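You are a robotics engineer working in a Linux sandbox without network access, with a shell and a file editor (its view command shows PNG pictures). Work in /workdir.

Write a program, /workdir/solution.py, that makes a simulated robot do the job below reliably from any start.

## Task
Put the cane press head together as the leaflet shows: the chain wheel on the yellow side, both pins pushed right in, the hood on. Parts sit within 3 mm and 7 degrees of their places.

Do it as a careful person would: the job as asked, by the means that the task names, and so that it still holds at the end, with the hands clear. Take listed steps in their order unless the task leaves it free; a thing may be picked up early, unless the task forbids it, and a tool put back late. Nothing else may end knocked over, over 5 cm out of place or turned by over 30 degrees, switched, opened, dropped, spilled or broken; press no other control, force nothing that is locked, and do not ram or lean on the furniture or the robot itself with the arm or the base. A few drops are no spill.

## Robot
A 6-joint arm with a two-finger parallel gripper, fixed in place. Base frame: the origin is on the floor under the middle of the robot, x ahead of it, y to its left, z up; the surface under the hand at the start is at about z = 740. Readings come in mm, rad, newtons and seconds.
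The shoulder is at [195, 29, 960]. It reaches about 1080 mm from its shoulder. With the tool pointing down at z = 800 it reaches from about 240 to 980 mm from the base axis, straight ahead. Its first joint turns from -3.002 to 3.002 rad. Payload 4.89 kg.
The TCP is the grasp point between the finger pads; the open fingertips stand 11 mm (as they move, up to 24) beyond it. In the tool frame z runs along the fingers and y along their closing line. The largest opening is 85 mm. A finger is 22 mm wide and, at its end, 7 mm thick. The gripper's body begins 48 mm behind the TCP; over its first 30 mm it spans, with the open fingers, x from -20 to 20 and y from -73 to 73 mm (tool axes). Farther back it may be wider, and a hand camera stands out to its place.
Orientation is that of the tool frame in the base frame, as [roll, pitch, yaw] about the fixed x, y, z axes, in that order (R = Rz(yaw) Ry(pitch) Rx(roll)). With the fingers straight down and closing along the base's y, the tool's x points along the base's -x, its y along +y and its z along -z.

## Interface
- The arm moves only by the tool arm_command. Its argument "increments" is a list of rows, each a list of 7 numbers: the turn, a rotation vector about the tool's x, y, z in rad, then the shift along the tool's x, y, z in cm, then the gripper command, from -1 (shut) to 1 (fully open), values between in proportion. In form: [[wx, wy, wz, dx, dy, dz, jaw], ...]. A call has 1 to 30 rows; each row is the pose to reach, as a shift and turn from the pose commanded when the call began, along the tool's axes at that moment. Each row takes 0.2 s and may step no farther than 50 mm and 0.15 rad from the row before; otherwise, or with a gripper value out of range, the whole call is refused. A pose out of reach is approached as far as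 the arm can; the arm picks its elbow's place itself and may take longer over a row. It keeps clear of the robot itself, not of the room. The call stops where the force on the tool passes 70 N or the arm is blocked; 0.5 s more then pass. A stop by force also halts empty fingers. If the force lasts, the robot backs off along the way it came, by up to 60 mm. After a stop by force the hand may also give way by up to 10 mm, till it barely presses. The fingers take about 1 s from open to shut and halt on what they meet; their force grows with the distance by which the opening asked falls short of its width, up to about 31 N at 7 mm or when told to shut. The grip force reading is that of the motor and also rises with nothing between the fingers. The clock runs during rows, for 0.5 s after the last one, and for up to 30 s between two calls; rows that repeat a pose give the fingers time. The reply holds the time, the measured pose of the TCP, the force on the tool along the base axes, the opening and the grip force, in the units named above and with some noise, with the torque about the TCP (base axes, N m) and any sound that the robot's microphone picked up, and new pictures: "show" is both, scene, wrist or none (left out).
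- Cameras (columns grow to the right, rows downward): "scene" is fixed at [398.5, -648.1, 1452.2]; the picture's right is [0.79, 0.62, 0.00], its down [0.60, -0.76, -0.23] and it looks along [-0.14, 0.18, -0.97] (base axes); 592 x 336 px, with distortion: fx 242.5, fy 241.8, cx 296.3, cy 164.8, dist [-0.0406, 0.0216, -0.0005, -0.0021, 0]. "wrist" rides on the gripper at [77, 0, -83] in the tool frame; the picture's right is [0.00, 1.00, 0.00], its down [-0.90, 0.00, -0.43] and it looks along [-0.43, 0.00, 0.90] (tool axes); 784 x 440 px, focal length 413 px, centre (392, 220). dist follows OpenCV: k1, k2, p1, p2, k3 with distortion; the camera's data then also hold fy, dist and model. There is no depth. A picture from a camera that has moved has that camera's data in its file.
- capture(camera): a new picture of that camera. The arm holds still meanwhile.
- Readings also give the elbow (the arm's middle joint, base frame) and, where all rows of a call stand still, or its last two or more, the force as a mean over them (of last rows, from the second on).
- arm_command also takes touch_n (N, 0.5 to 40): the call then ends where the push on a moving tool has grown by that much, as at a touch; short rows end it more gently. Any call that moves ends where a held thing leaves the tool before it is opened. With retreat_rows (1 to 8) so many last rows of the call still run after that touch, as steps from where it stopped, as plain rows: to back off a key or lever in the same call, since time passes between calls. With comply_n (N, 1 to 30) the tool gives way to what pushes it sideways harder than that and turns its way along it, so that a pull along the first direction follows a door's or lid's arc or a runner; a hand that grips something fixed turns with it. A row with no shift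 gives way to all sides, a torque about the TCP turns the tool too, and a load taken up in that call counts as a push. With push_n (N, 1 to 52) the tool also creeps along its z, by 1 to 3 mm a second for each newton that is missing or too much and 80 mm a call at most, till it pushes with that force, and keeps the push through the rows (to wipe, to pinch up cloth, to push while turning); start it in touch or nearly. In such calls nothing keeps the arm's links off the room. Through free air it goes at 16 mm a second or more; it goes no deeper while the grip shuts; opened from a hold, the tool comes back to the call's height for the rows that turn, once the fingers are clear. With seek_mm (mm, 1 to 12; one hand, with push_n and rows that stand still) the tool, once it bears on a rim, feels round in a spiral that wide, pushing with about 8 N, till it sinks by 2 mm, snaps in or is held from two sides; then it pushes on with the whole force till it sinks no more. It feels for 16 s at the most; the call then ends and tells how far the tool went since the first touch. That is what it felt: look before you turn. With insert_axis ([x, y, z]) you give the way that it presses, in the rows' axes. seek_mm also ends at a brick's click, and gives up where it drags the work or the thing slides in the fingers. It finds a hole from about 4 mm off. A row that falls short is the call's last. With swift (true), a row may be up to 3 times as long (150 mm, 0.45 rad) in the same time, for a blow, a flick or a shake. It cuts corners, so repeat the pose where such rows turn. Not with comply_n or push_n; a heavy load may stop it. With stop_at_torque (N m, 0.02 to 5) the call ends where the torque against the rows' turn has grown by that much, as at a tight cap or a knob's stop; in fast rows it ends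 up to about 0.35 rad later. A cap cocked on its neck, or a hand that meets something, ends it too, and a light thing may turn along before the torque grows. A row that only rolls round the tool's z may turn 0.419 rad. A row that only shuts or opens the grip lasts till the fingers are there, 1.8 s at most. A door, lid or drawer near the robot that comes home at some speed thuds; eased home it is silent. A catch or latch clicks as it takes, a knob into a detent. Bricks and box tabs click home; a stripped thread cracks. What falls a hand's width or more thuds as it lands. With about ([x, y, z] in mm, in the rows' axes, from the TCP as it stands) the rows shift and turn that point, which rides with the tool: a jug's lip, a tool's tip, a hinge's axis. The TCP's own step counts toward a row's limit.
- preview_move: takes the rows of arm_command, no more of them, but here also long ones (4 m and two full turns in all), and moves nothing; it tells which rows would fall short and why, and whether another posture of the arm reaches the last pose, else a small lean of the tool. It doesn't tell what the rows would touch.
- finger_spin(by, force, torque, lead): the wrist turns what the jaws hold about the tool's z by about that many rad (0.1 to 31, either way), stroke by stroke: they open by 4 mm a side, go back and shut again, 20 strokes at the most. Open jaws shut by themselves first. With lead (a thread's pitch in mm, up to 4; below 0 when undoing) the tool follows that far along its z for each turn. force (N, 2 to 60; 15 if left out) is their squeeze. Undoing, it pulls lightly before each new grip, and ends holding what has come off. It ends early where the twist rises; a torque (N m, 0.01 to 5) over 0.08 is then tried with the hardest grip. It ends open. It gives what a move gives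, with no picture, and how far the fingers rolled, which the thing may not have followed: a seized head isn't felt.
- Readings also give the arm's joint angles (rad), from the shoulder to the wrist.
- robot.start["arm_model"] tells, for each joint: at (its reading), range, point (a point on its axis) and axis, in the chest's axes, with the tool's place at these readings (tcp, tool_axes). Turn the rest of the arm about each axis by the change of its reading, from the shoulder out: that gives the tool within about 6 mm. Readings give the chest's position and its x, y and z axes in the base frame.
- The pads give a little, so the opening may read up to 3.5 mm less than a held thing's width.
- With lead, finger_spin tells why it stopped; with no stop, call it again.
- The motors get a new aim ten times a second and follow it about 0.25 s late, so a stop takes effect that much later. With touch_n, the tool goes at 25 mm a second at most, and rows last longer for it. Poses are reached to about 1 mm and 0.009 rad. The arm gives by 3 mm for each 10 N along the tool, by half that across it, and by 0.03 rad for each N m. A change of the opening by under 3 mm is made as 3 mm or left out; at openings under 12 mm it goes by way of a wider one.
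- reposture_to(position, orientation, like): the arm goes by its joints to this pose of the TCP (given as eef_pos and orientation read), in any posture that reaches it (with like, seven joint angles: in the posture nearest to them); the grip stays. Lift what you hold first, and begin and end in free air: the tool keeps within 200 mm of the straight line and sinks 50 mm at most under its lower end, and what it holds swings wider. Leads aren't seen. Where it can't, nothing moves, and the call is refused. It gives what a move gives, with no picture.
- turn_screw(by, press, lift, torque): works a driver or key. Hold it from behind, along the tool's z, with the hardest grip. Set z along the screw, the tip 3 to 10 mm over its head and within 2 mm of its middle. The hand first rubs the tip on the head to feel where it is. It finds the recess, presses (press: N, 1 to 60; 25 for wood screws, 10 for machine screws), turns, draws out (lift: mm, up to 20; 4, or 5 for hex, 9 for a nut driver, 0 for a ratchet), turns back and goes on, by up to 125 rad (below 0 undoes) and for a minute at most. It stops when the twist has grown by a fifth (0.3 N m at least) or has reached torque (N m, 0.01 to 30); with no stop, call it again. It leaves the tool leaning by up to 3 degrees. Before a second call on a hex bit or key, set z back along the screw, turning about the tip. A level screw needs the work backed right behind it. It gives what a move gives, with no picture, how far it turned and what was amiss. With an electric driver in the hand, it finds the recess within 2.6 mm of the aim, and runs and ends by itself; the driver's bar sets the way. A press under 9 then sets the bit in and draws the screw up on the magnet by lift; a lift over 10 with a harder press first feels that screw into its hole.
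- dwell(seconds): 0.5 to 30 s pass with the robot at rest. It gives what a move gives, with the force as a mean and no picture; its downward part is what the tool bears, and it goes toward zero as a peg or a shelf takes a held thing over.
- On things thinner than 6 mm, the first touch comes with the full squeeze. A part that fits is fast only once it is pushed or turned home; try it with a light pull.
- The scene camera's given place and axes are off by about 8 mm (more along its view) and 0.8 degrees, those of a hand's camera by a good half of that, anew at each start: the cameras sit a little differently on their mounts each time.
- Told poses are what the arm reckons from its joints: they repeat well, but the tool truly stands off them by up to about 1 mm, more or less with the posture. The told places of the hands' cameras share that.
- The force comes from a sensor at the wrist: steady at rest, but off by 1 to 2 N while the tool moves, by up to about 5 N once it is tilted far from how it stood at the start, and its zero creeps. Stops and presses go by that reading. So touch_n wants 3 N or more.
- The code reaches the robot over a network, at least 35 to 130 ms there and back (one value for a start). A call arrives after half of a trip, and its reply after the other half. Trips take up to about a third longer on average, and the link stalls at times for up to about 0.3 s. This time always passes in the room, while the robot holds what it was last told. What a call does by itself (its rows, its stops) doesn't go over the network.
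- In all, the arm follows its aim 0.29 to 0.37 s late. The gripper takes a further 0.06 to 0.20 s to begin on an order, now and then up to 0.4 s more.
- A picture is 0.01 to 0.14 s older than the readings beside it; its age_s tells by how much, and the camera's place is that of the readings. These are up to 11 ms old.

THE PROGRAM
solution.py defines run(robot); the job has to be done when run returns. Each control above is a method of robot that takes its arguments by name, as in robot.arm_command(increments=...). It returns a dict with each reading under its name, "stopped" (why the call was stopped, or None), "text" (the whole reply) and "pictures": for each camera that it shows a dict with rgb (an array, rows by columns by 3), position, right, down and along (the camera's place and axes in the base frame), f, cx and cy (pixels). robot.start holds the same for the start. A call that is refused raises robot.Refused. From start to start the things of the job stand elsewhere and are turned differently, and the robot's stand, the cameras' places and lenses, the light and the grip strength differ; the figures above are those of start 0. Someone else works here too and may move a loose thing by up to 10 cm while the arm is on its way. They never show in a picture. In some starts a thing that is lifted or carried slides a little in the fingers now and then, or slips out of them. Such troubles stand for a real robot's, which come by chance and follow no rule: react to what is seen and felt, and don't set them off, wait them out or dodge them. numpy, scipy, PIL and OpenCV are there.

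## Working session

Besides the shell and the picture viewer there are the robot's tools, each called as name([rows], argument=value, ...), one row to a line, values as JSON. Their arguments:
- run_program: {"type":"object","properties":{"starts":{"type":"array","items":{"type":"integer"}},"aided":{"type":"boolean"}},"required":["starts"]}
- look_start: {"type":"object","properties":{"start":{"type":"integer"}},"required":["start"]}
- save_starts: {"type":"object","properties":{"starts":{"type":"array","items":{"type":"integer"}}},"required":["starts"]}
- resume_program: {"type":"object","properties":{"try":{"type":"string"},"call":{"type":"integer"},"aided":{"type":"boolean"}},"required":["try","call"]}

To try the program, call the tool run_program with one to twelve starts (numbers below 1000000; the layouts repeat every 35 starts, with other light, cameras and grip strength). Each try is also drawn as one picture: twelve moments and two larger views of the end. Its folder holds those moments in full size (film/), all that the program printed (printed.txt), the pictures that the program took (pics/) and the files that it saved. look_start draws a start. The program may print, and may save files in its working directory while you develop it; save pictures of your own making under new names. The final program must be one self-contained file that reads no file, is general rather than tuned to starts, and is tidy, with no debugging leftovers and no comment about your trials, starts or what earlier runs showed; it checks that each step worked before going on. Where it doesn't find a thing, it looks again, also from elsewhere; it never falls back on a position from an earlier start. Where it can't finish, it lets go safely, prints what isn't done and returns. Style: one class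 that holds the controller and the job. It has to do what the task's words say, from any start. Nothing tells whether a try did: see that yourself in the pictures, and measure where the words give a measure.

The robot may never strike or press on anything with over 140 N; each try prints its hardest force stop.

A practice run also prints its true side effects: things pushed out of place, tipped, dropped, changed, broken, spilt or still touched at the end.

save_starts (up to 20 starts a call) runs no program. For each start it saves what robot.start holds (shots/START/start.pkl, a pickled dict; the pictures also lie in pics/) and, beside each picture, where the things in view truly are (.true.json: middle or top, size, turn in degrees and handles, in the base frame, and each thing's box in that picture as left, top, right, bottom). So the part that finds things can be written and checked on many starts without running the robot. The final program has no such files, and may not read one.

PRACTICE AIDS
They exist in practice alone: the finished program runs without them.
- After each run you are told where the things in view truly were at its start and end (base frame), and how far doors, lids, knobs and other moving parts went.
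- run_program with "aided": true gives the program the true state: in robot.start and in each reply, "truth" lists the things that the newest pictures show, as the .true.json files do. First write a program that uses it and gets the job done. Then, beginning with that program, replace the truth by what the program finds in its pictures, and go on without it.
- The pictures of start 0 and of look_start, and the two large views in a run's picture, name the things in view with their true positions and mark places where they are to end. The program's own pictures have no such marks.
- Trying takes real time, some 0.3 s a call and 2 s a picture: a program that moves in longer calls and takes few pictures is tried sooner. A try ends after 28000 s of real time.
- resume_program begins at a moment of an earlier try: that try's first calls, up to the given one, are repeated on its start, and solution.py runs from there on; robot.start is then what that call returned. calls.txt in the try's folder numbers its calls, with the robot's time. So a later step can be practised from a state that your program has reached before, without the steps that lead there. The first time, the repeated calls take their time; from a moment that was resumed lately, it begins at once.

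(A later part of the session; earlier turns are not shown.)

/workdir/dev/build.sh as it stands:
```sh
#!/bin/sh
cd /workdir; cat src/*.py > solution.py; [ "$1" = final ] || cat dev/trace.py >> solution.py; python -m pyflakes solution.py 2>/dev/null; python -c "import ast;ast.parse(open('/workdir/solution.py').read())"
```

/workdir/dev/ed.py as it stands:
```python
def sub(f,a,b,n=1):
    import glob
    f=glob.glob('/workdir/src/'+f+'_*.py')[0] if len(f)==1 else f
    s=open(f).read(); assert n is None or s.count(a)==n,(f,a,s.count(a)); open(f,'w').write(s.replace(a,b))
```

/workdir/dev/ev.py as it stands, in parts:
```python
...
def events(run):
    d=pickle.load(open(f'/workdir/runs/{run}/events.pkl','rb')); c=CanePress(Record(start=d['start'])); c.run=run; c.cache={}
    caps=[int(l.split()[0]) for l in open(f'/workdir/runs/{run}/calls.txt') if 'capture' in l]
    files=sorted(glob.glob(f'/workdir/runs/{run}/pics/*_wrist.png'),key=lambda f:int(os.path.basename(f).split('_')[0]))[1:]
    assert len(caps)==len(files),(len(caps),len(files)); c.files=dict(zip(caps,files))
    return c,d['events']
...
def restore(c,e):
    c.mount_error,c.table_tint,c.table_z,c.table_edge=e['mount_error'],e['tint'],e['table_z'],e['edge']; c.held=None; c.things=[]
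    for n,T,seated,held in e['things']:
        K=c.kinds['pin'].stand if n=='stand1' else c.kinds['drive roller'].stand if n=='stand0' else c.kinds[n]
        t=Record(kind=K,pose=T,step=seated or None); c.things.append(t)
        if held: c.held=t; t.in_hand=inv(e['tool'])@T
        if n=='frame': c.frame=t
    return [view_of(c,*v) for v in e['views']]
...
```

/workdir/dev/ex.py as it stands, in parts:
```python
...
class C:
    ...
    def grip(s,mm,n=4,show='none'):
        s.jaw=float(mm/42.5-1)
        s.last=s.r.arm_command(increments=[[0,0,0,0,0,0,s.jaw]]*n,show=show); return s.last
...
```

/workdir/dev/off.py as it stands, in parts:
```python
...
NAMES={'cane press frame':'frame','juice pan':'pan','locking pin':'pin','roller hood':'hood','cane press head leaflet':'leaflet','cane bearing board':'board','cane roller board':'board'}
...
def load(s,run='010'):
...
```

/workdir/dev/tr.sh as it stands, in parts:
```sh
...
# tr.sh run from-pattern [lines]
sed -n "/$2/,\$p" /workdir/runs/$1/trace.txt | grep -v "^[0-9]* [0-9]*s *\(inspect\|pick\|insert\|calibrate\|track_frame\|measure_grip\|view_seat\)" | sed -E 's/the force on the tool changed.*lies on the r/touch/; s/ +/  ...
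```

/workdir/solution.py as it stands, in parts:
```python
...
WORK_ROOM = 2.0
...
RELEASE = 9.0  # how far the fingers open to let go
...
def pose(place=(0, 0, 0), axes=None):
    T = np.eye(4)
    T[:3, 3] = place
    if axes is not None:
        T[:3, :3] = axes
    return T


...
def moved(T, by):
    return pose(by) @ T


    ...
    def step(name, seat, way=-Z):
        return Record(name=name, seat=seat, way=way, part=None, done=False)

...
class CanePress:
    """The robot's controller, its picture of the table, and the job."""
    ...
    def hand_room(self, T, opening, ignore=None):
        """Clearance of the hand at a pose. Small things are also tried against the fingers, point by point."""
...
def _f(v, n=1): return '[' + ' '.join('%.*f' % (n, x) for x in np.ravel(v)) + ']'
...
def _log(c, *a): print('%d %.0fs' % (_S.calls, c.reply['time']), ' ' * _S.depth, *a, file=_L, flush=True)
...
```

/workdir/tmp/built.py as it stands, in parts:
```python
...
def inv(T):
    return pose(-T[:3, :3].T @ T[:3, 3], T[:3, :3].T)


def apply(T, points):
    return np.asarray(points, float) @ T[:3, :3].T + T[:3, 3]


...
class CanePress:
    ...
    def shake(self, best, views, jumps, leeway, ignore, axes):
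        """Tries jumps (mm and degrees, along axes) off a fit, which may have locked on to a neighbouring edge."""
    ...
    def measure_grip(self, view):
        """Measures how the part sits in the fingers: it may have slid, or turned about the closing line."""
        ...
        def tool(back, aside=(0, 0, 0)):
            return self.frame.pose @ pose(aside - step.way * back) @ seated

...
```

```bash
cd /workdir && export OMP_NUM_THREADS=1 OPENBLAS_NUM_THREADS=1 && cat > tmp/t3.py <<'E'
import glob,re,numpy as np
np.set_printoptions(linewidth=220,precision=1,suppress=True)
allr={}
for f in sorted(glob.glob('/workdir/runs/02[025]*/trace.txt')):
    part='';ys=[]
    for l in open(f):
        w=l.split(); t=' '.join(w[2:])
        if t.startswith('do '): part=t[3:6]
        if t.startswith('in hand'):
            n=[float(x) for x in re.findall(r'-?\d+\.?\d*',t)]; ys.append((part,n[7]))
    if len(ys)<5: continue
    med=np.median([y for _,y in ys])
    for p,y in ys: allr.setdefault(p,[]).append(y-med)
    print(f.split('/')[-2],'%.1f'%med,' '.join('%s%.1f'%(p[:2],y) for p,y in ys if abs(y-med)>0.9))
for p,v in allr.items(): print(p,len(v),np.mean(v).round(2),np.std(v).round(2),np.abs(v).max().round(1))
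E
python tmp/t3.py
```

```text
020_start108 0.1 dr-1.1
020_start110 1.2 pa-0.8 dr-0.4 pl-0.4
020_start111 -0.2 dr0.8
020_start114 0.1 br1.1
020_start115 -0.2 
020_start116 0.5 pl-0.7
020_start117 0.5 ho-0.9
020_start118 1.0 pl-0.6
020_start119 -0.9 pa0.3 pl0.4
020_start120 -0.7 
020_start121 -0.5 pa0.8 dr1.0 pl0.9
020_start122 -0.9 pa1.5 pl0.2
022_start110 1.3 pa-1.1 dr-0.1 pl-0.3
022_start114 0.9 pa-0.9 pl-0.3
022_start123 0.7 pa-2.8 dr-1.2
022_start124 -0.9 pa0.4 pl0.4
022_start125 0.2 pa1.2
022_start126 0.5 
022_start127 0.5 pl-0.7
022_start128 -0.4 
022_start129 -0.6 pa0.6 dr0.3
022_start130 -0.3 dr1.6 pl1.3
022_start131 -0.5 dr-1.4 pl0.6
022_start132 0.4 
025_start133 -0.6 
025_start134 0.5 pl-0.5
025_start136 -0.5 pa1.5 dr1.2
025_start137 -1.2 dr0.5
025_start138 0.0 
025_start139 -0.3 
025_start140 0.1 
025_start141 -0.5 
025_start142 0.1 pa-1.0 pl-1.3
025_start143 -0.2 
025_start144 0.7 dr-0.6
pan 41 0.06 1.13 3.5
bro 70 0.01 0.23 1.0
dri 59 0.07 0.75 1.9
nyl 68 -0.01 0.17 0.5
pla 34 0.02 0.95 1.6
cap 67 0.01 0.22 0.6
pin 69 -0.09 0.28 0.8
hoo 33 -0.13 0.41 1.4
```

```bash
cd /workdir && export OMP_NUM_THREADS=1 OPENBLAS_NUM_THREADS=1 PYTHONPATH=dev:$PYTHONPATH && cat > tmp/t4.py <<'E'
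import sys
from ev import *
np.set_printoptions(linewidth=200,precision=1,suppress=True)
out={}
for d in sorted(glob.glob('/workdir/runs/02[25]_*')):
    run=os.path.basename(d); c,E=events(run); last=None
    for e in E:
        if e['tag']=='fit' and e['where']=='measure_grip' and e['kind'] in sys.argv[2].split(','):
            v=restore(c,e); T=e['tool']
            c.reply=dict(eef_pos=T[:3,3],orientation=Rotation.from_matrix(T[:3,:3]).as_euler('xyz'),opening=v[0].fingers)
            h=c.held; h.in_hand=inv(T)@e['start']
            g=min(h.kind.grips,key=lambda g:np.abs(inv(g.pose)-h.in_hand).sum()); h.grip=g
            if np.abs(inv(g.pose)-h.in_hand).sum()>0.01: continue
            try: c.measure_grip(v[0])
            except RuntimeError as x: print(run,e['call'],x); continue
            L=[t for t in e['truth'] if NAMES.get(t['name'],t['name'])==h.kind.name]
            m=apply(h.pose,(h.kind.body.low+h.kind.body.high)/2); t=min(L,key=lambda t:np.linalg.norm(m-t['centre']))
            out[run,e['call'],h.kind.name]=np.r_[(h.in_hand-inv(g.pose))[:3,3],T[:3,:3].T@(m-t['centre'])]
pickle.dump(out,open(sys.argv[1],'wb'))
for k in sys.argv[2].split(','):
    A=np.array([v for key,v in out.items() if key[2]==k]); print(k,len(A),'mean',A.mean(0),'sd',A.std(0).round(2).tolist(),'max',np.abs(A).max(0))
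E
time python tmp/t4.py tmp/old.pkl "pan,drive roller,plain roller,hood,bronze bearing,pin"
cat > tmp/e2.py <<'E'
from ed import sub
sub('e','''    def shake(self, best, views, jumps, leeway, ignore, axes):
''','''    def shake(self, best, views, jumps, leeway, ignore, axes, worth=lambda found: found.support):
''')
sub('e','''            top = max(tries, key=lambda found: found.support)
            if top.support < best.support + 0.025:
''','''            top = max(tries, key=worth)
            if worth(top) < worth(best) + 0.025:
''')
sub('h','''        leeway = 1, 0.7, 0.7, 0.3, 1.5, max(0.3, thing.kind.swivel)
''','''        leeway = 1, 0.7, 0.7, 0.3, 1.5, max(0.3, thing.kind.swivel)

        def worth(found):
            off_centre = (inv(tool) @ found.pose - inv(thing.grip.pose))[1, 3]
            return found.support - 0.015 * off_centre ** 2

''')
sub('h','fits[-1].merit = fits[-1].support - 0.004','fits[-1].merit = worth(fits[-1]) - 0.004')
sub('h','''thing.kind.swivel), leeway, thing, tool[:3, :3])
                    for found in sorted(fits, key=lambda found: -found.merit)[:2]), key=lambda found: found.support)''','''thing.kind.swivel), leeway, thing, tool[:3, :3], worth)
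                    for found in sorted(fits, key=lambda found: -found.merit)[:2]), key=worth)''')
E
python tmp/e2.py; time python tmp/t4.py tmp/new.pkl "pan,drive roller,plain roller,hood,bronze bearing,pin"
python - <<'E'
import pickle,numpy as np
np.set_printoptions(linewidth=200,precision=1,suppress=True)
a,b=[pickle.load(open(f'tmp/{n}.pkl','rb')) for n in ('old','new')]
for k in a:
    if k in b and np.abs(a[k]-b[k]).max()>0.6: print(k,a[k],b[k])
E
```

```text
pan 25 mean [-0.  -0.1  0.9 -0.2  0.  -0.1] sd [1.15, 1.01, 1.02, 0.94, 1.12, 1.7] max [2.6 2.8 2.9 1.7 3.1 4.2]
drive roller 23 mean [ 0.   0.2 -0.2  0.1  0.2 -0.7] sd [0.45, 0.73, 0.38, 0.94, 0.92, 0.52] max [0.8 1.6 0.9 2.  1.7 1.5]
plain roller 23 mean [ 0.  -0.   0.3 -0.1  0.  -0.3] sd [1.2, 0.75, 0.82, 0.84, 0.97, 0.71] max [2.3 1.4 2.8 1.9 2.1 1.5]
hood 23 mean [ 0.1 -0.1  0.1 -0.7  0.1  0.8] sd [0.77, 0.68, 1.03, 0.89, 0.98, 0.64] max [1.8 1.3 2.8 2.6 2.4 2. ]
bronze bearing 46 mean [-0.4 -0.1  0.9 -0.6 -0.1  0.3] sd [0.78, 0.66, 0.84, 0.88, 0.9, 0.72] max [2.6 1.3 3.  2.5 2.5 2. ]
pin 46 mean [ 0.3 -0.1 -0.4 -0.1 -0.2 -0.3] sd [0.57, 0.66, 0.72, 1.0, 1.2, 0.96] max [1.7 1.5 2.2 2.4 3.1 2.7]
pan 25 mean [-0.  -0.1  0.8 -0.2  0.  -0.1] sd [1.1, 0.65, 0.99, 0.92, 0.72, 1.5] max [2.6 1.5 2.9 2.1 1.4 4. ]
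drive roller 23 mean [ 0.   0.2 -0.3  0.1  0.2 -0.7] sd [0.46, 0.73, 0.4, 0.94, 0.92, 0.54] max [0.8 1.6 0.9 2.  1.7 1.5]
plain roller 23 mean [ 0.  -0.   0.3 -0.1  0.  -0.3] sd [1.2, 0.75, 0.82, 0.84, 0.97, 0.71] max [2.3 1.4 2.8 1.9 2.1 1.5]
hood 23 mean [ 0.1 -0.1  0.1 -0.8  0.1  0.9] sd [0.8, 0.59, 1.07, 0.92, 0.89, 0.62] max [2.  1.3 2.8 2.8 2.4 2. ]
bronze bearing 46 mean [-0.4 -0.1  0.9 -0.6 -0.1  0.3] sd [0.79, 0.65, 0.88, 0.9, 0.89, 0.7] max [2.6 1.3 3.5 2.5 2.5 2. ]
pin 46 mean [ 0.3 -0.1 -0.4 -0.1 -0.2 -0.3] sd [0.58, 0.66, 0.72, 0.99, 1.2, 0.97] max [1.7 1.5 2.2 2.4 3.1 2.7]
('022_start110', 228, 'pin') [ 0.7  1.4  0.1 -1.9  1.8  0.2] [ 1.4  1.4 -0.6 -1.2  1.7 -0.3]
('022_start123', 38, 'pan') [ 0.4 -2.8  0.6 -1.  -3.1 -0.3] [-0.7 -0.4  2.4 -2.1 -0.7  1.5]
('022_start125', 54, 'pan') [-1.2  1.2  2.7 -1.5  0.7  2.6] [-0.3  0.1  0.1 -0.7 -0.4 -0. ]
('022_start131', 38, 'pan') [ 0.4 -1.1  0.5  0.5 -0.7 -0.6] [-0.4 -0.6  2.4 -0.2 -0.2  1.3]
('025_start133', 275, 'pin') [ 0.  -0.3 -0.1  0.2 -0.5 -1. ] [ 0.6 -0.3 -0.7  0.7 -0.5 -1.6]
('025_start135', 39, 'pan') [-1.3  2.2  2.7 -1.6  3.   4.2] [-0.3 -0.1  0.8 -0.6  0.7  2.3]
('025_start139', 96, 'bronze bearing') [-0.  -0.5  0.5 -1.1  0.  -0.9] [-0.6 -0.5  1.6 -1.6  0.1  0.2]
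('025_start144', 81, 'bronze bearing') [-1.4  0.8  2.8 -0.3  1.   0.7] [-1.7  0.7  3.5 -0.6  1.   1.4]
real	1m43.318s
user	1m38.601s
sys	0m4.379s

real	1m47.331s
user	1m42.762s
sys	0m4.509s
```

```bash
cd /workdir && export OMP_NUM_THREADS=1 OPENBLAS_NUM_THREADS=1 PYTHONPATH=dev:$PYTHONPATH && cat > tmp/e3.py <<'E'
from ed import sub
sub('h','''        thing, way = step.part, self.frame.pose[:3, :3] @ step.way
        T, seated = P @ thing.grip.pose, self.frame.pose @ thing.seat @ thing.grip.pose
        proud = (seated - T)[:3, 3] @ way
        self.opening = max(thing.grip.width + RELEASE, 13)
        if self.hand_room(T, self.opening, thing) < 0.5:
            raise RuntimeError(f"the {step.name} is stuck out of reach")
''','''        thing, way, seat = step.part, self.frame.pose[:3, :3] @ step.way, self.frame.pose @ step.part.seat
        self.opening = max(thing.grip.width + RELEASE, 13)
        if self.hand_room(P @ thing.grip.pose, self.opening, thing) < WORK_ROOM:
            P = pose(P[:3, 3], seat[:3, :3])  # the fingers will set a tilted part straight as they shut
        T, seated = P @ thing.grip.pose, seat @ thing.grip.pose
        proud = (seated - T)[:3, 3] @ way
        if self.hand_room(T, self.opening, thing) < 0.5:
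            raise RuntimeError(f"the {step.name} is stuck out of reach")
''')
E
python tmp/e3.py; cat > dev/force2.py <<'E'

# ======================================================================= forced misplacement (not shipped)
_aim = CanePress.aim_at_seat; _first = [1]
def _aim2(c, step):
    T, short = _aim(c, step)
    if _first:
        _first.pop(); rng = np.random.default_rng(int(abs(c.frame.pose[0, 3])))
        off = (rng.uniform(-5, 5), rng.choice([-1, 1]) * rng.uniform(2.8, 4.5), 0); _log(c, 'FORCED OFF', _f(off))
        T = moved(T, off); short = 4
    return T, short
CanePress.aim_at_seat = _aim2
_steps = leaflet_steps
def leaflet_steps(): return _steps()[:1]
MOST_SETBACKS = 4
E
dev/build.sh; cat dev/force2.py >> solution.py
```

```text
(no output)
```

run_program(starts=[135,136,133,137,139,142], aided=true)

```text
start 135: the program ran to its end; ended at 131 s after 60 calls; force stops 0; side effects: none; picture: runs/026_start135/film.png
truly, at the start (base frame, mm): cane press frame middle [762.0, -310.0, 823.0], turned -94.0 degrees; bronze bearing middle [520.0, -160.0, 751.0], turned -102.0 degrees; bronze bearing middle [547.0, -217.0, 751.0], turned 125.0 degrees; nylon bearing middle [877.0, -24.0, 753.0], turned 124.0 degrees; nylon bearing middle [820.0, -71.0, 771.0], turned 83.0 degrees; cap bearing middle [706.0, 107.0, 757.0], turned -21.0 degrees; cap bearing middle [796.0, 105.0, 758.0], turned 176.0 degrees; juice pan middle [552.0, 68.0, 760.0], turned -54.0 degrees; locking pin middle [635.0, -84.0, 769.0], turned -90.0 degrees; locking pin middle [635.0, -144.0, 769.0], turned -90.0 degrees; drive roller middle [713.0, -573.0, 778.0], turned -2.0 degrees; plain roller middle [801.0, -573.0, 778.0], turned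 -2.0 degrees; roller hood middle [596.0, -639.0, 769.0], turned -75.0 degrees
truly, at the end (base frame, mm): cane press frame middle [762.0, -310.0, 823.0], turned -94.0 degrees; bronze bearing middle [520.0, -160.0, 751.0], turned -102.0 degrees; bronze bearing middle [547.0, -217.0, 751.0], turned 125.0 degrees; nylon bearing middle [877.0, -24.0, 753.0], turned 124.0 degrees; nylon bearing middle [820.0, -71.0, 771.0], turned 83.0 degrees; cap bearing middle [706.0, 107.0, 757.0], turned -21.0 degrees; cap bearing middle [796.0, 105.0, 758.0], turned 176.0 degrees; juice pan middle [762.0, -310.0, 763.0], turned 86.0 degrees; locking pin middle [635.0, -84.0, 769.0], turned -90.0 degrees; locking pin middle [635.0, -144.0, 769.0], turned -90.0 degrees; drive roller middle [713.0, -573.0, 778.0], turned -2.0 degrees; plain roller middle [801.0, -573.0, 778.0], turned -2.0 degrees; roller hood middle [596.0, -639.0, 769.0], turned -75.0 degrees; cane roller board middle [702.0, -570.0, 759.0], turned -92.0 degrees; cane bearing board middle [700.0, -50.0, 755.0], turned -90.0 degrees; cane press head leaflet middle [1018.0, -328.0, 873.0], turned -96.0 degrees
The press head is assembled.
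cpu 12 calls 60

start 136: the program ran to its end; ended at 162 s after 71 calls; force stops 0; side effects: none; picture: runs/026_start136/film.png
truly, at the start (base frame, mm): cane press frame middle [517.0, -628.0, 823.0], turned -130.0 degrees; bronze bearing middle [710.0, -527.0, 761.0], turned 108.0 degrees; bronze bearing middle [624.0, -536.0, 761.0], turned -126.0 degrees; nylon bearing middle [445.0, -443.0, 761.0], turned -104.0 degrees; nylon bearing middle [569.0, -284.0, 771.0], turned -149.0 degrees; cap bearing middle [800.0, -490.0, 758.0], turned 126.0 degrees; cap bearing middle [826.0, -340.0, 758.0], turned -3.0 degrees; juice pan middle [696.0, -205.0, 759.0], turned -22.0 degrees; locking pin middle [598.0, -355.0, 769.0], turned -141.0 degrees; locking pin middle [552.0, -393.0, 769.0], turned -141.0 degrees; drive roller middle [271.0, -795.0, 778.0], turned -41.0 degrees; plain roller middle [339.0, -851.0, 778.0], turned -41.0 degrees; roller hood middle [267.0, -643.0, 769.0], turned -138.0 degrees
truly, at the end (base frame, mm): cane press frame middle [517.0, -628.0, 823.0], turned -130.0 degrees; bronze bearing middle [710.0, -527.0, 761.0], turned 108.0 degrees; bronze bearing middle [624.0, -536.0, 761.0], turned -126.0 degrees; nylon bearing middle [445.0, -443.0, 761.0], turned -104.0 degrees; nylon bearing middle [569.0, -284.0, 771.0], turned -149.0 degrees; cap bearing middle [800.0, -490.0, 758.0], turned 126.0 degrees; cap bearing middle [826.0, -340.0, 758.0], turned -3.0 degrees; juice pan middle [516.0, -627.0, 763.0], turned 49.0 degrees; locking pin middle [598.0, -355.0, 769.0], turned -141.0 degrees; locking pin middle [552.0, -393.0, 769.0], turned -141.0 degrees; drive roller middle [271.0, -795.0, 778.0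], turned -41.0 degrees; plain roller middle [339.0, -851.0, 778.0], turned -41.0 degrees; roller hood middle [267.0, -643.0, 769.0], turned -138.0 degrees; cane press head leaflet middle [683.0, -806.0, 873.0], turned -138.0 degrees; cane roller board middle [264.0, -786.0, 759.0], turned -131.0 degrees
The press head is assembled.
cpu 13 calls 71

start 133: the program ran to its end; ended at 171 s after 77 calls; force stops 0; side effects: none; picture: runs/026_start133/film.png
truly, at the start (base frame, mm): cane press frame middle [685.0, 359.0, 823.0], turned -49.0 degrees; bronze bearing middle [601.0, 472.0, 757.0], turned -147.0 degrees; bronze bearing middle [397.0, 706.0, 751.0], turned -19.0 degrees; nylon bearing middle [544.0, 646.0, 771.0], turned -149.0 degrees; nylon bearing middle [504.0, 354.0, 761.0], turned 12.0 degrees; cap bearing middle [540.0, 729.0, 753.0], turned 41.0 degrees; cap bearing middle [456.0, 681.0, 768.0], turned 53.0 degrees; juice pan middle [543.0, 544.0, 760.0], turned 41.0 degrees; locking pin middle [438.0, 460.0, 769.0], turned -45.0 degrees; locking pin middle [480.0, 418.0, 769.0], turned -45.0 degrees; drive roller middle [851.0, 155.0, 778.0], turned 45.0 degrees; plain roller middle [912.0, 219.0, 778.0], turned 45.0 degrees; roller hood middle [783.0, 53.0, 769.0], turned 26.0 degrees; cane roller board middle [841.0, 148.0, 759.0], turned -45.0 degrees
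truly, at the end (base frame, mm): cane press frame middle [685.0, 359.0, 823.0], turned -49.0 degrees; bronze bearing middle [601.0, 472.0, 757.0], turned -147.0 degrees; bronze bearing middle [397.0, 706.0, 751.0], turned -19.0 degrees; nylon bearing middle [544.0, 646.0, 771.0], turned -149.0 degrees; nylon bearing middle [504.0, 354.0, 761.0], turned 12.0 degrees; cap bearing middle [540.0, 729.0, 753.0], turned 41.0 degrees; cap bearing middle [456.0, 681.0, 768.0], turned 53.0 degrees; juice pan middle [685.0, 359.0, 763.0], turned -50.0 degrees; locking pin middle [438.0, 460.0, 769.0], turned -45.0 degrees; locking pin middle [480.0, 418.0, 769.0], turned -45.0 degrees; drive roller middle [851.0, 155.0, 778.0], turned 45.0 degrees; plain roller middle [912.0, 219.0, 778.0], turned 45.0 degrees; roller hood middle [783.0, 53.0, 769.0], turned 26.0 degrees; cane roller board middle [841.0, 148.0, 759.0], turned -45.0 degrees; cane press head leaflet middle [847.0, 588.0, 873.0], turned -46.0 degrees
The press head is assembled.
cpu 14 calls 77

start 137: the program ran to its end; ended at 127 s after 60 calls; force stops 0; side effects: none; picture: runs/026_start137/film.png
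truly, at the start (base frame, mm): cane press frame middle [846.0, -202.0, 823.0], turned -95.0 degrees; bronze bearing middle [686.0, -211.0, 751.0], turned -98.0 degrees; bronze bearing middle [730.0, -158.0, 751.0], turned -138.0 degrees; nylon bearing middle [910.0, 212.0, 761.0], turned 125.0 degrees; nylon bearing middle [984.0, -277.0, 761.0], turned -133.0 degrees; cap bearing middle [942.0, 120.0, 768.0], turned -151.0 degrees; cap bearing middle [909.0, 0.0, 768.0], turned 14.0 degrees; juice pan middle [717.0, 152.0, 760.0], turned -149.0 degrees; locking pin middle [775.0, 41.0, 769.0], turned -97.0 degrees; locking pin middle [768.0, -18.0, 769.0], turned -97.0 degrees; drive roller middle [836.0, -484.0, 778.0], turned -2.0 degrees; plain roller middle [924.0, -485.0, 778.0], turned -2.0 degrees; roller hood middle [740.0, -537.0, 769.0], turned -83.0 degrees
truly, at the end (base frame, mm): cane press frame middle [846.0, -202.0, 823.0], turned -95.0 degrees; bronze bearing middle [686.0, -211.0, 751.0], turned -98.0 degrees; bronze bearing middle [730.0, -158.0, 751.0], turned -138.0 degrees; nylon bearing middle [910.0, 212.0, 761.0], turned 125.0 degrees; nylon bearing middle [984.0, -277.0, 761.0], turned -133.0 degrees; cap bearing middle [942.0, 120.0, 768.0], turned -151.0 degrees; cap bearing middle [909.0, 0.0, 768.0], turned 14.0 degrees; juice pan middle [845.0, -203.0, 763.0], turned -95.0 degrees; locking pin middle [775.0, 41.0, 769.0], turned -97.0 degrees; locking pin middle [768.0, -18.0, 769.0], turned -97.0 degrees; drive roller middle [836.0, -484.0, 778.0], turned -2.0 degrees; plain roller middle [924.0, -485.0, 778.0], turned -2.0 degrees; roller hood middle [740.0, -537.0, 769.0], turned -83.0 degrees; cane roller board middle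 [825.0, -481.0, 759.0], turned -92.0 degrees
The press head is assembled.
cpu 12 calls 60

start 139: the program ran to its end; ended at 123 s after 60 calls; force stops 0; side effects: none; picture: runs/026_start139/film.png
truly, at the start (base frame, mm): cane press frame middle [556.0, -504.0, 823.0], turned -121.0 degrees; bronze bearing middle [842.0, -238.0, 761.0], turned -1.0 degrees; bronze bearing middle [922.0, -233.0, 756.0], turned 179.0 degrees; nylon bearing middle [570.0, -324.0, 753.0], turned 148.0 degrees; nylon bearing middle [743.0, -492.0, 757.0], turned 158.0 degrees; cap bearing middle [870.0, -191.0, 758.0], turned 38.0 degrees; cap bearing middle [913.0, -356.0, 763.0], turned -132.0 degrees; juice pan middle [730.0, -149.0, 760.0], turned -24.0 degrees; locking pin middle [684.0, -267.0, 769.0], turned -132.0 degrees; locking pin middle [645.0, -312.0, 769.0], turned -132.0 degrees; drive roller middle [357.0, -707.0, 778.0], turned -46.0 degrees; plain roller middle [421.0, -769.0, 778.0], turned -46.0 degrees; roller hood middle [239.0, -635.0, 769.0], turned 77.0 degrees; cane bearing board middle [756.0, -284.0, 755.0], turned -132.0 degrees
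truly, at the end (base frame, mm): cane press frame middle [556.0, -504.0, 823.0], turned -121.0 degrees; bronze bearing middle [842.0, -238.0, 761.0], turned -1.0 degrees; bronze bearing middle [922.0, -233.0, 756.0], turned 179.0 degrees; nylon bearing middle [570.0, -324.0, 753.0], turned 148.0 degrees; nylon bearing middle [743.0, -492.0, 757.0], turned 158.0 degrees; cap bearing middle [870.0, -191.0, 758.0], turned 38.0 degrees; cap bearing middle [913.0, -356.0, 763.0], turned -132.0 degrees; juice pan middle [556.0, -505.0, 763.0], turned 59.0 degrees; locking pin middle [684.0, -267.0, 769.0], turned -132.0 degrees; locking pin middle [645.0, -312.0, 769.0], turned -132.0 degrees; drive roller middle [357.0, -707.0, 778.0], turned -46.0 degrees; plain roller middle [421.0, -769.0, 778.0], turned -46.0 degrees; roller hood middle [239.0, -635.0, 769.0], turned 77.0 degrees; cane roller board middle [351.0, -698.0, 759.0], turned -136.0 degrees
The press head is assembled.
cpu 11 calls 60

start 142: the program ran to its end; ended at 121 s after 60 calls; force stops 0; side effects: none; picture: runs/026_start142/film.png
truly, at the start (base frame, mm): cane press frame middle [714.0, -135.0, 823.0], turned -85.0 degrees; bronze bearing middle [891.0, 254.0, 751.0], turned 114.0 degrees; bronze bearing middle [773.0, 336.0, 757.0], turned -144.0 degrees; nylon bearing middle [820.0, 244.0, 771.0], turned 0.0 degrees; nylon bearing middle [777.0, 167.0, 771.0], turned 155.0 degrees; cap bearing middle [748.0, 82.0, 768.0], turned -19.0 degrees; cap bearing middle [625.0, 241.0, 768.0], turned 102.0 degrees; juice pan middle [552.0, 254.0, 760.0], turned 107.0 degrees; locking pin middle [613.0, 148.0, 769.0], turned -86.0 degrees; locking pin middle [617.0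, 88.0, 769.0], turned -86.0 degrees; drive roller middle [708.0, -399.0, 778.0], turned -1.0 degrees; plain roller middle [796.0, -398.0, 778.0], turned -1.0 degrees; roller hood middle [580.0, -461.0, 769.0], turned 110.0 degrees; cane bearing board middle [676.0, 187.0, 755.0], turned -86.0 degrees
truly, at the end (base frame, mm): cane press frame middle [714.0, -135.0, 823.0], turned -85.0 degrees; bronze bearing middle [891.0, 254.0, 751.0], turned 114.0 degrees; nylon bearing middle [777.0, 167.0, 771.0], turned 155.0 degrees; cap bearing middle [748.0, 82.0, 768.0], turned -19.0 degrees; cap bearing middle [625.0, 241.0, 768.0], turned 102.0 degrees; juice pan middle [713.0, -135.0, 763.0], turned 95.0 degrees; locking pin middle [613.0, 148.0, 769.0], turned -86.0 degrees; locking pin middle [617.0, 88.0, 769.0], turned -86.0 degrees; drive roller middle [708.0, -399.0, 778.0], turned -1.0 degrees; plain roller middle [796.0, -398.0, 778.0], turned -1.0 degrees; roller hood middle [580.0, -461.0, 769.0], turned 110.0 degrees; cane roller board middle [696.0, -396.0, 759.0], turned -91.0 degrees; cane press head leaflet middle [986.0, -152.0, 873.0], turned -89.0 degrees
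The press head is assembled.
cpu 11 calls 60
```

```bash
cd /workdir && for r in 135 136 133 137 139 142; do echo "== $r"; grep -E "FORCED|  seat |reseat|RAISE|creep|in hand" runs/026_start$r/trace.txt | cut -c1-110 | sed 's/^[0-9]* [0-9]*s *//' | tail -n +2| tr '\n' '|' | cut -c1-900; echo; done; rm -rf runs/026_*/pics
```

```text
== 135
in hand [-0.2 0.3 3.3 0.0 0.1 -0.3] by origin [-0.2 0.4 3.3] err[-1 -1 -4] tilt2|FORCED OFF [1.1 -3.5 0.0]|creep True left [-0.8 -0.1 0.8] F [0.3 -0.1 -1.1]|seat [0.9 -3.5 2.4 -5.0 0.3 -0.8]|reseat pan |creep True left [-0.3 -0.6 0.0] F [0.1 0.2 0.6]|creep False left [0.1 1.0 6.5] F [0.0 -0.5 0.5]|seat [-0.5 0.1 0.6 -0.1 0.5 0.0]|

== 136
in hand [-1.3 0.4 0.4 -0.1 -0.7 -0.0] by origin [-1.5 0.4 0.2] err[1 -0 0] tilt1|FORCED OFF [1.6 4.4 0.0]|creep True left [-0.1 0.3 1.8] F [-0.3 -0.1 2.6]|seat [-1.3 -3.6 2.8 -5.0 0.2 0.0]|reseat pan |creep True left [0.1 0.3 0.5] F [-0.1 0.6 0.5]|creep False left [0.3 0.2 7.1] F [-0.1 0.2 0.4]|in hand [0.3 -0.2 -0.0 0.0 0.4 -0.2] by origin [0.4 -0.1 0.0] err[0 0 0] tilt5|creep False left [-0.9 0.2 6.9] F [0.4 0.2 0.7]|in hand [-0.2 -0.1 0.2 -0.1 1.4 -0.3] by origin [0.3 -0.0 0.4] err[0 0 0] tilt5|creep True left [-0.3 0.5 5.9] F [-1.4 -1.1 10.8]|seat [0.3 0.9 0.2 0.3 0.0 -0.2]|

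== 133
in hand [-1.0 -0.0 -0.0 0.0 -0.1 0.0] by origin [-1.0 -0.1 -0.1] err[1 -0 1] tilt1|FORCED OFF [0.8 4.0 0.0]|creep True left [-0.1 0.2 1.5] F [-1.1 -1.1 3.1]|seat [0.8 4.1 2.8 4.9 0.2 -0.0]|reseat pan |creep True left [-0.2 0.1 0.2] F [-0.7 -0.2 1.1]|creep False left [-0.2 -0.3 6.5] F [-0.3 -0.2 -0.6]|in hand [-1.8 0.2 1.2 -0.0 -0.9 0.1] by origin [-2.1 0.2 1.0] err[3 -0 0] tilt5|creep True left [-0.5 0.9 4.7] F [-1.2 -2.1 10.1]|seat [-2.5 0.5 0.1 0.1 0.2 0.1]|reseat pan |creep True left [0.1 0.5 -0.4] F [-0.4 -0.5 0.4]|creep False left [-0.2 0.3 4.0] F [-0.5 -0.9 0.9]|seat [-0.5 0.1 0.2 0.1 0.3 -0.3]|

== 137
in hand [-0.0 -1.2 -0.4 -0.1 0.8 -0.2] by origin [0.2 -1.2 -0.2] err[2 1 1] tilt1|FORCED OFF [0.2 -4.5 0.0]|creep True left [0.5 0.1 0.7] F [-0.4 -0.2 0.3]|seat [-0.5 5.9 2.8 5.6 -0.2 -0.1]|reseat pan |creep True left [-0.5 0.3 -0.1] F [-0.3 -0.4 0.9]|creep False left [-0.3 0.2 6.4] F [-0.1 -0.7 0.4]|seat [-0.6 0.3 0.2 -0.1 0.1 0.0]|

== 139
in hand [0.8 0.0 -0.4 -0.0 0.1 -0.1] by origin [0.8 0.0 -0.4] err[0 1 2] tilt1|FORCED OFF [2.3 -3.0 0.0]|creep True left [-0.4 -0.5 1.4] F [-0.5 -0.2 2.4]|seat [1.1 -3.3 2.5 -5.2 0.2 -0.3]|reseat pan |creep True left [0.0 -0.5 -0.7] F [-0.4 -0.1 0.5]|creep False left [0.3 0.7 5.5] F [0.0 0.4 -0.9]|seat [0.3 1.1 0.0 0.1 0.5 0.1]|

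== 142
in hand [-1.0 0.8 -0.2 0.0 -0.1 -0.2] by origin [-1.0 0.8 -0.2] err[0 0 1] tilt0|FORCED OFF [-1.3 3.3 0.0]|creep True left [-0.1 0.3 0.8] F [0.8 -0.6 0.6]|seat [1.9 -0.3 0.6 0.5 -0.3 0.2]|reseat pan |creep True left [-0.1 0.3 0.0] F [0.1 0.1 -0.4]|creep False left [0.1 0.4 5.1] F [0.7 0.1 0.3]|seat [0.2 0.9 0.3 0.3 -0.1 0.2]|
```

```bash
cd /workdir && dev/build.sh; grep -c FORCE solution.py
```

```text
0
```

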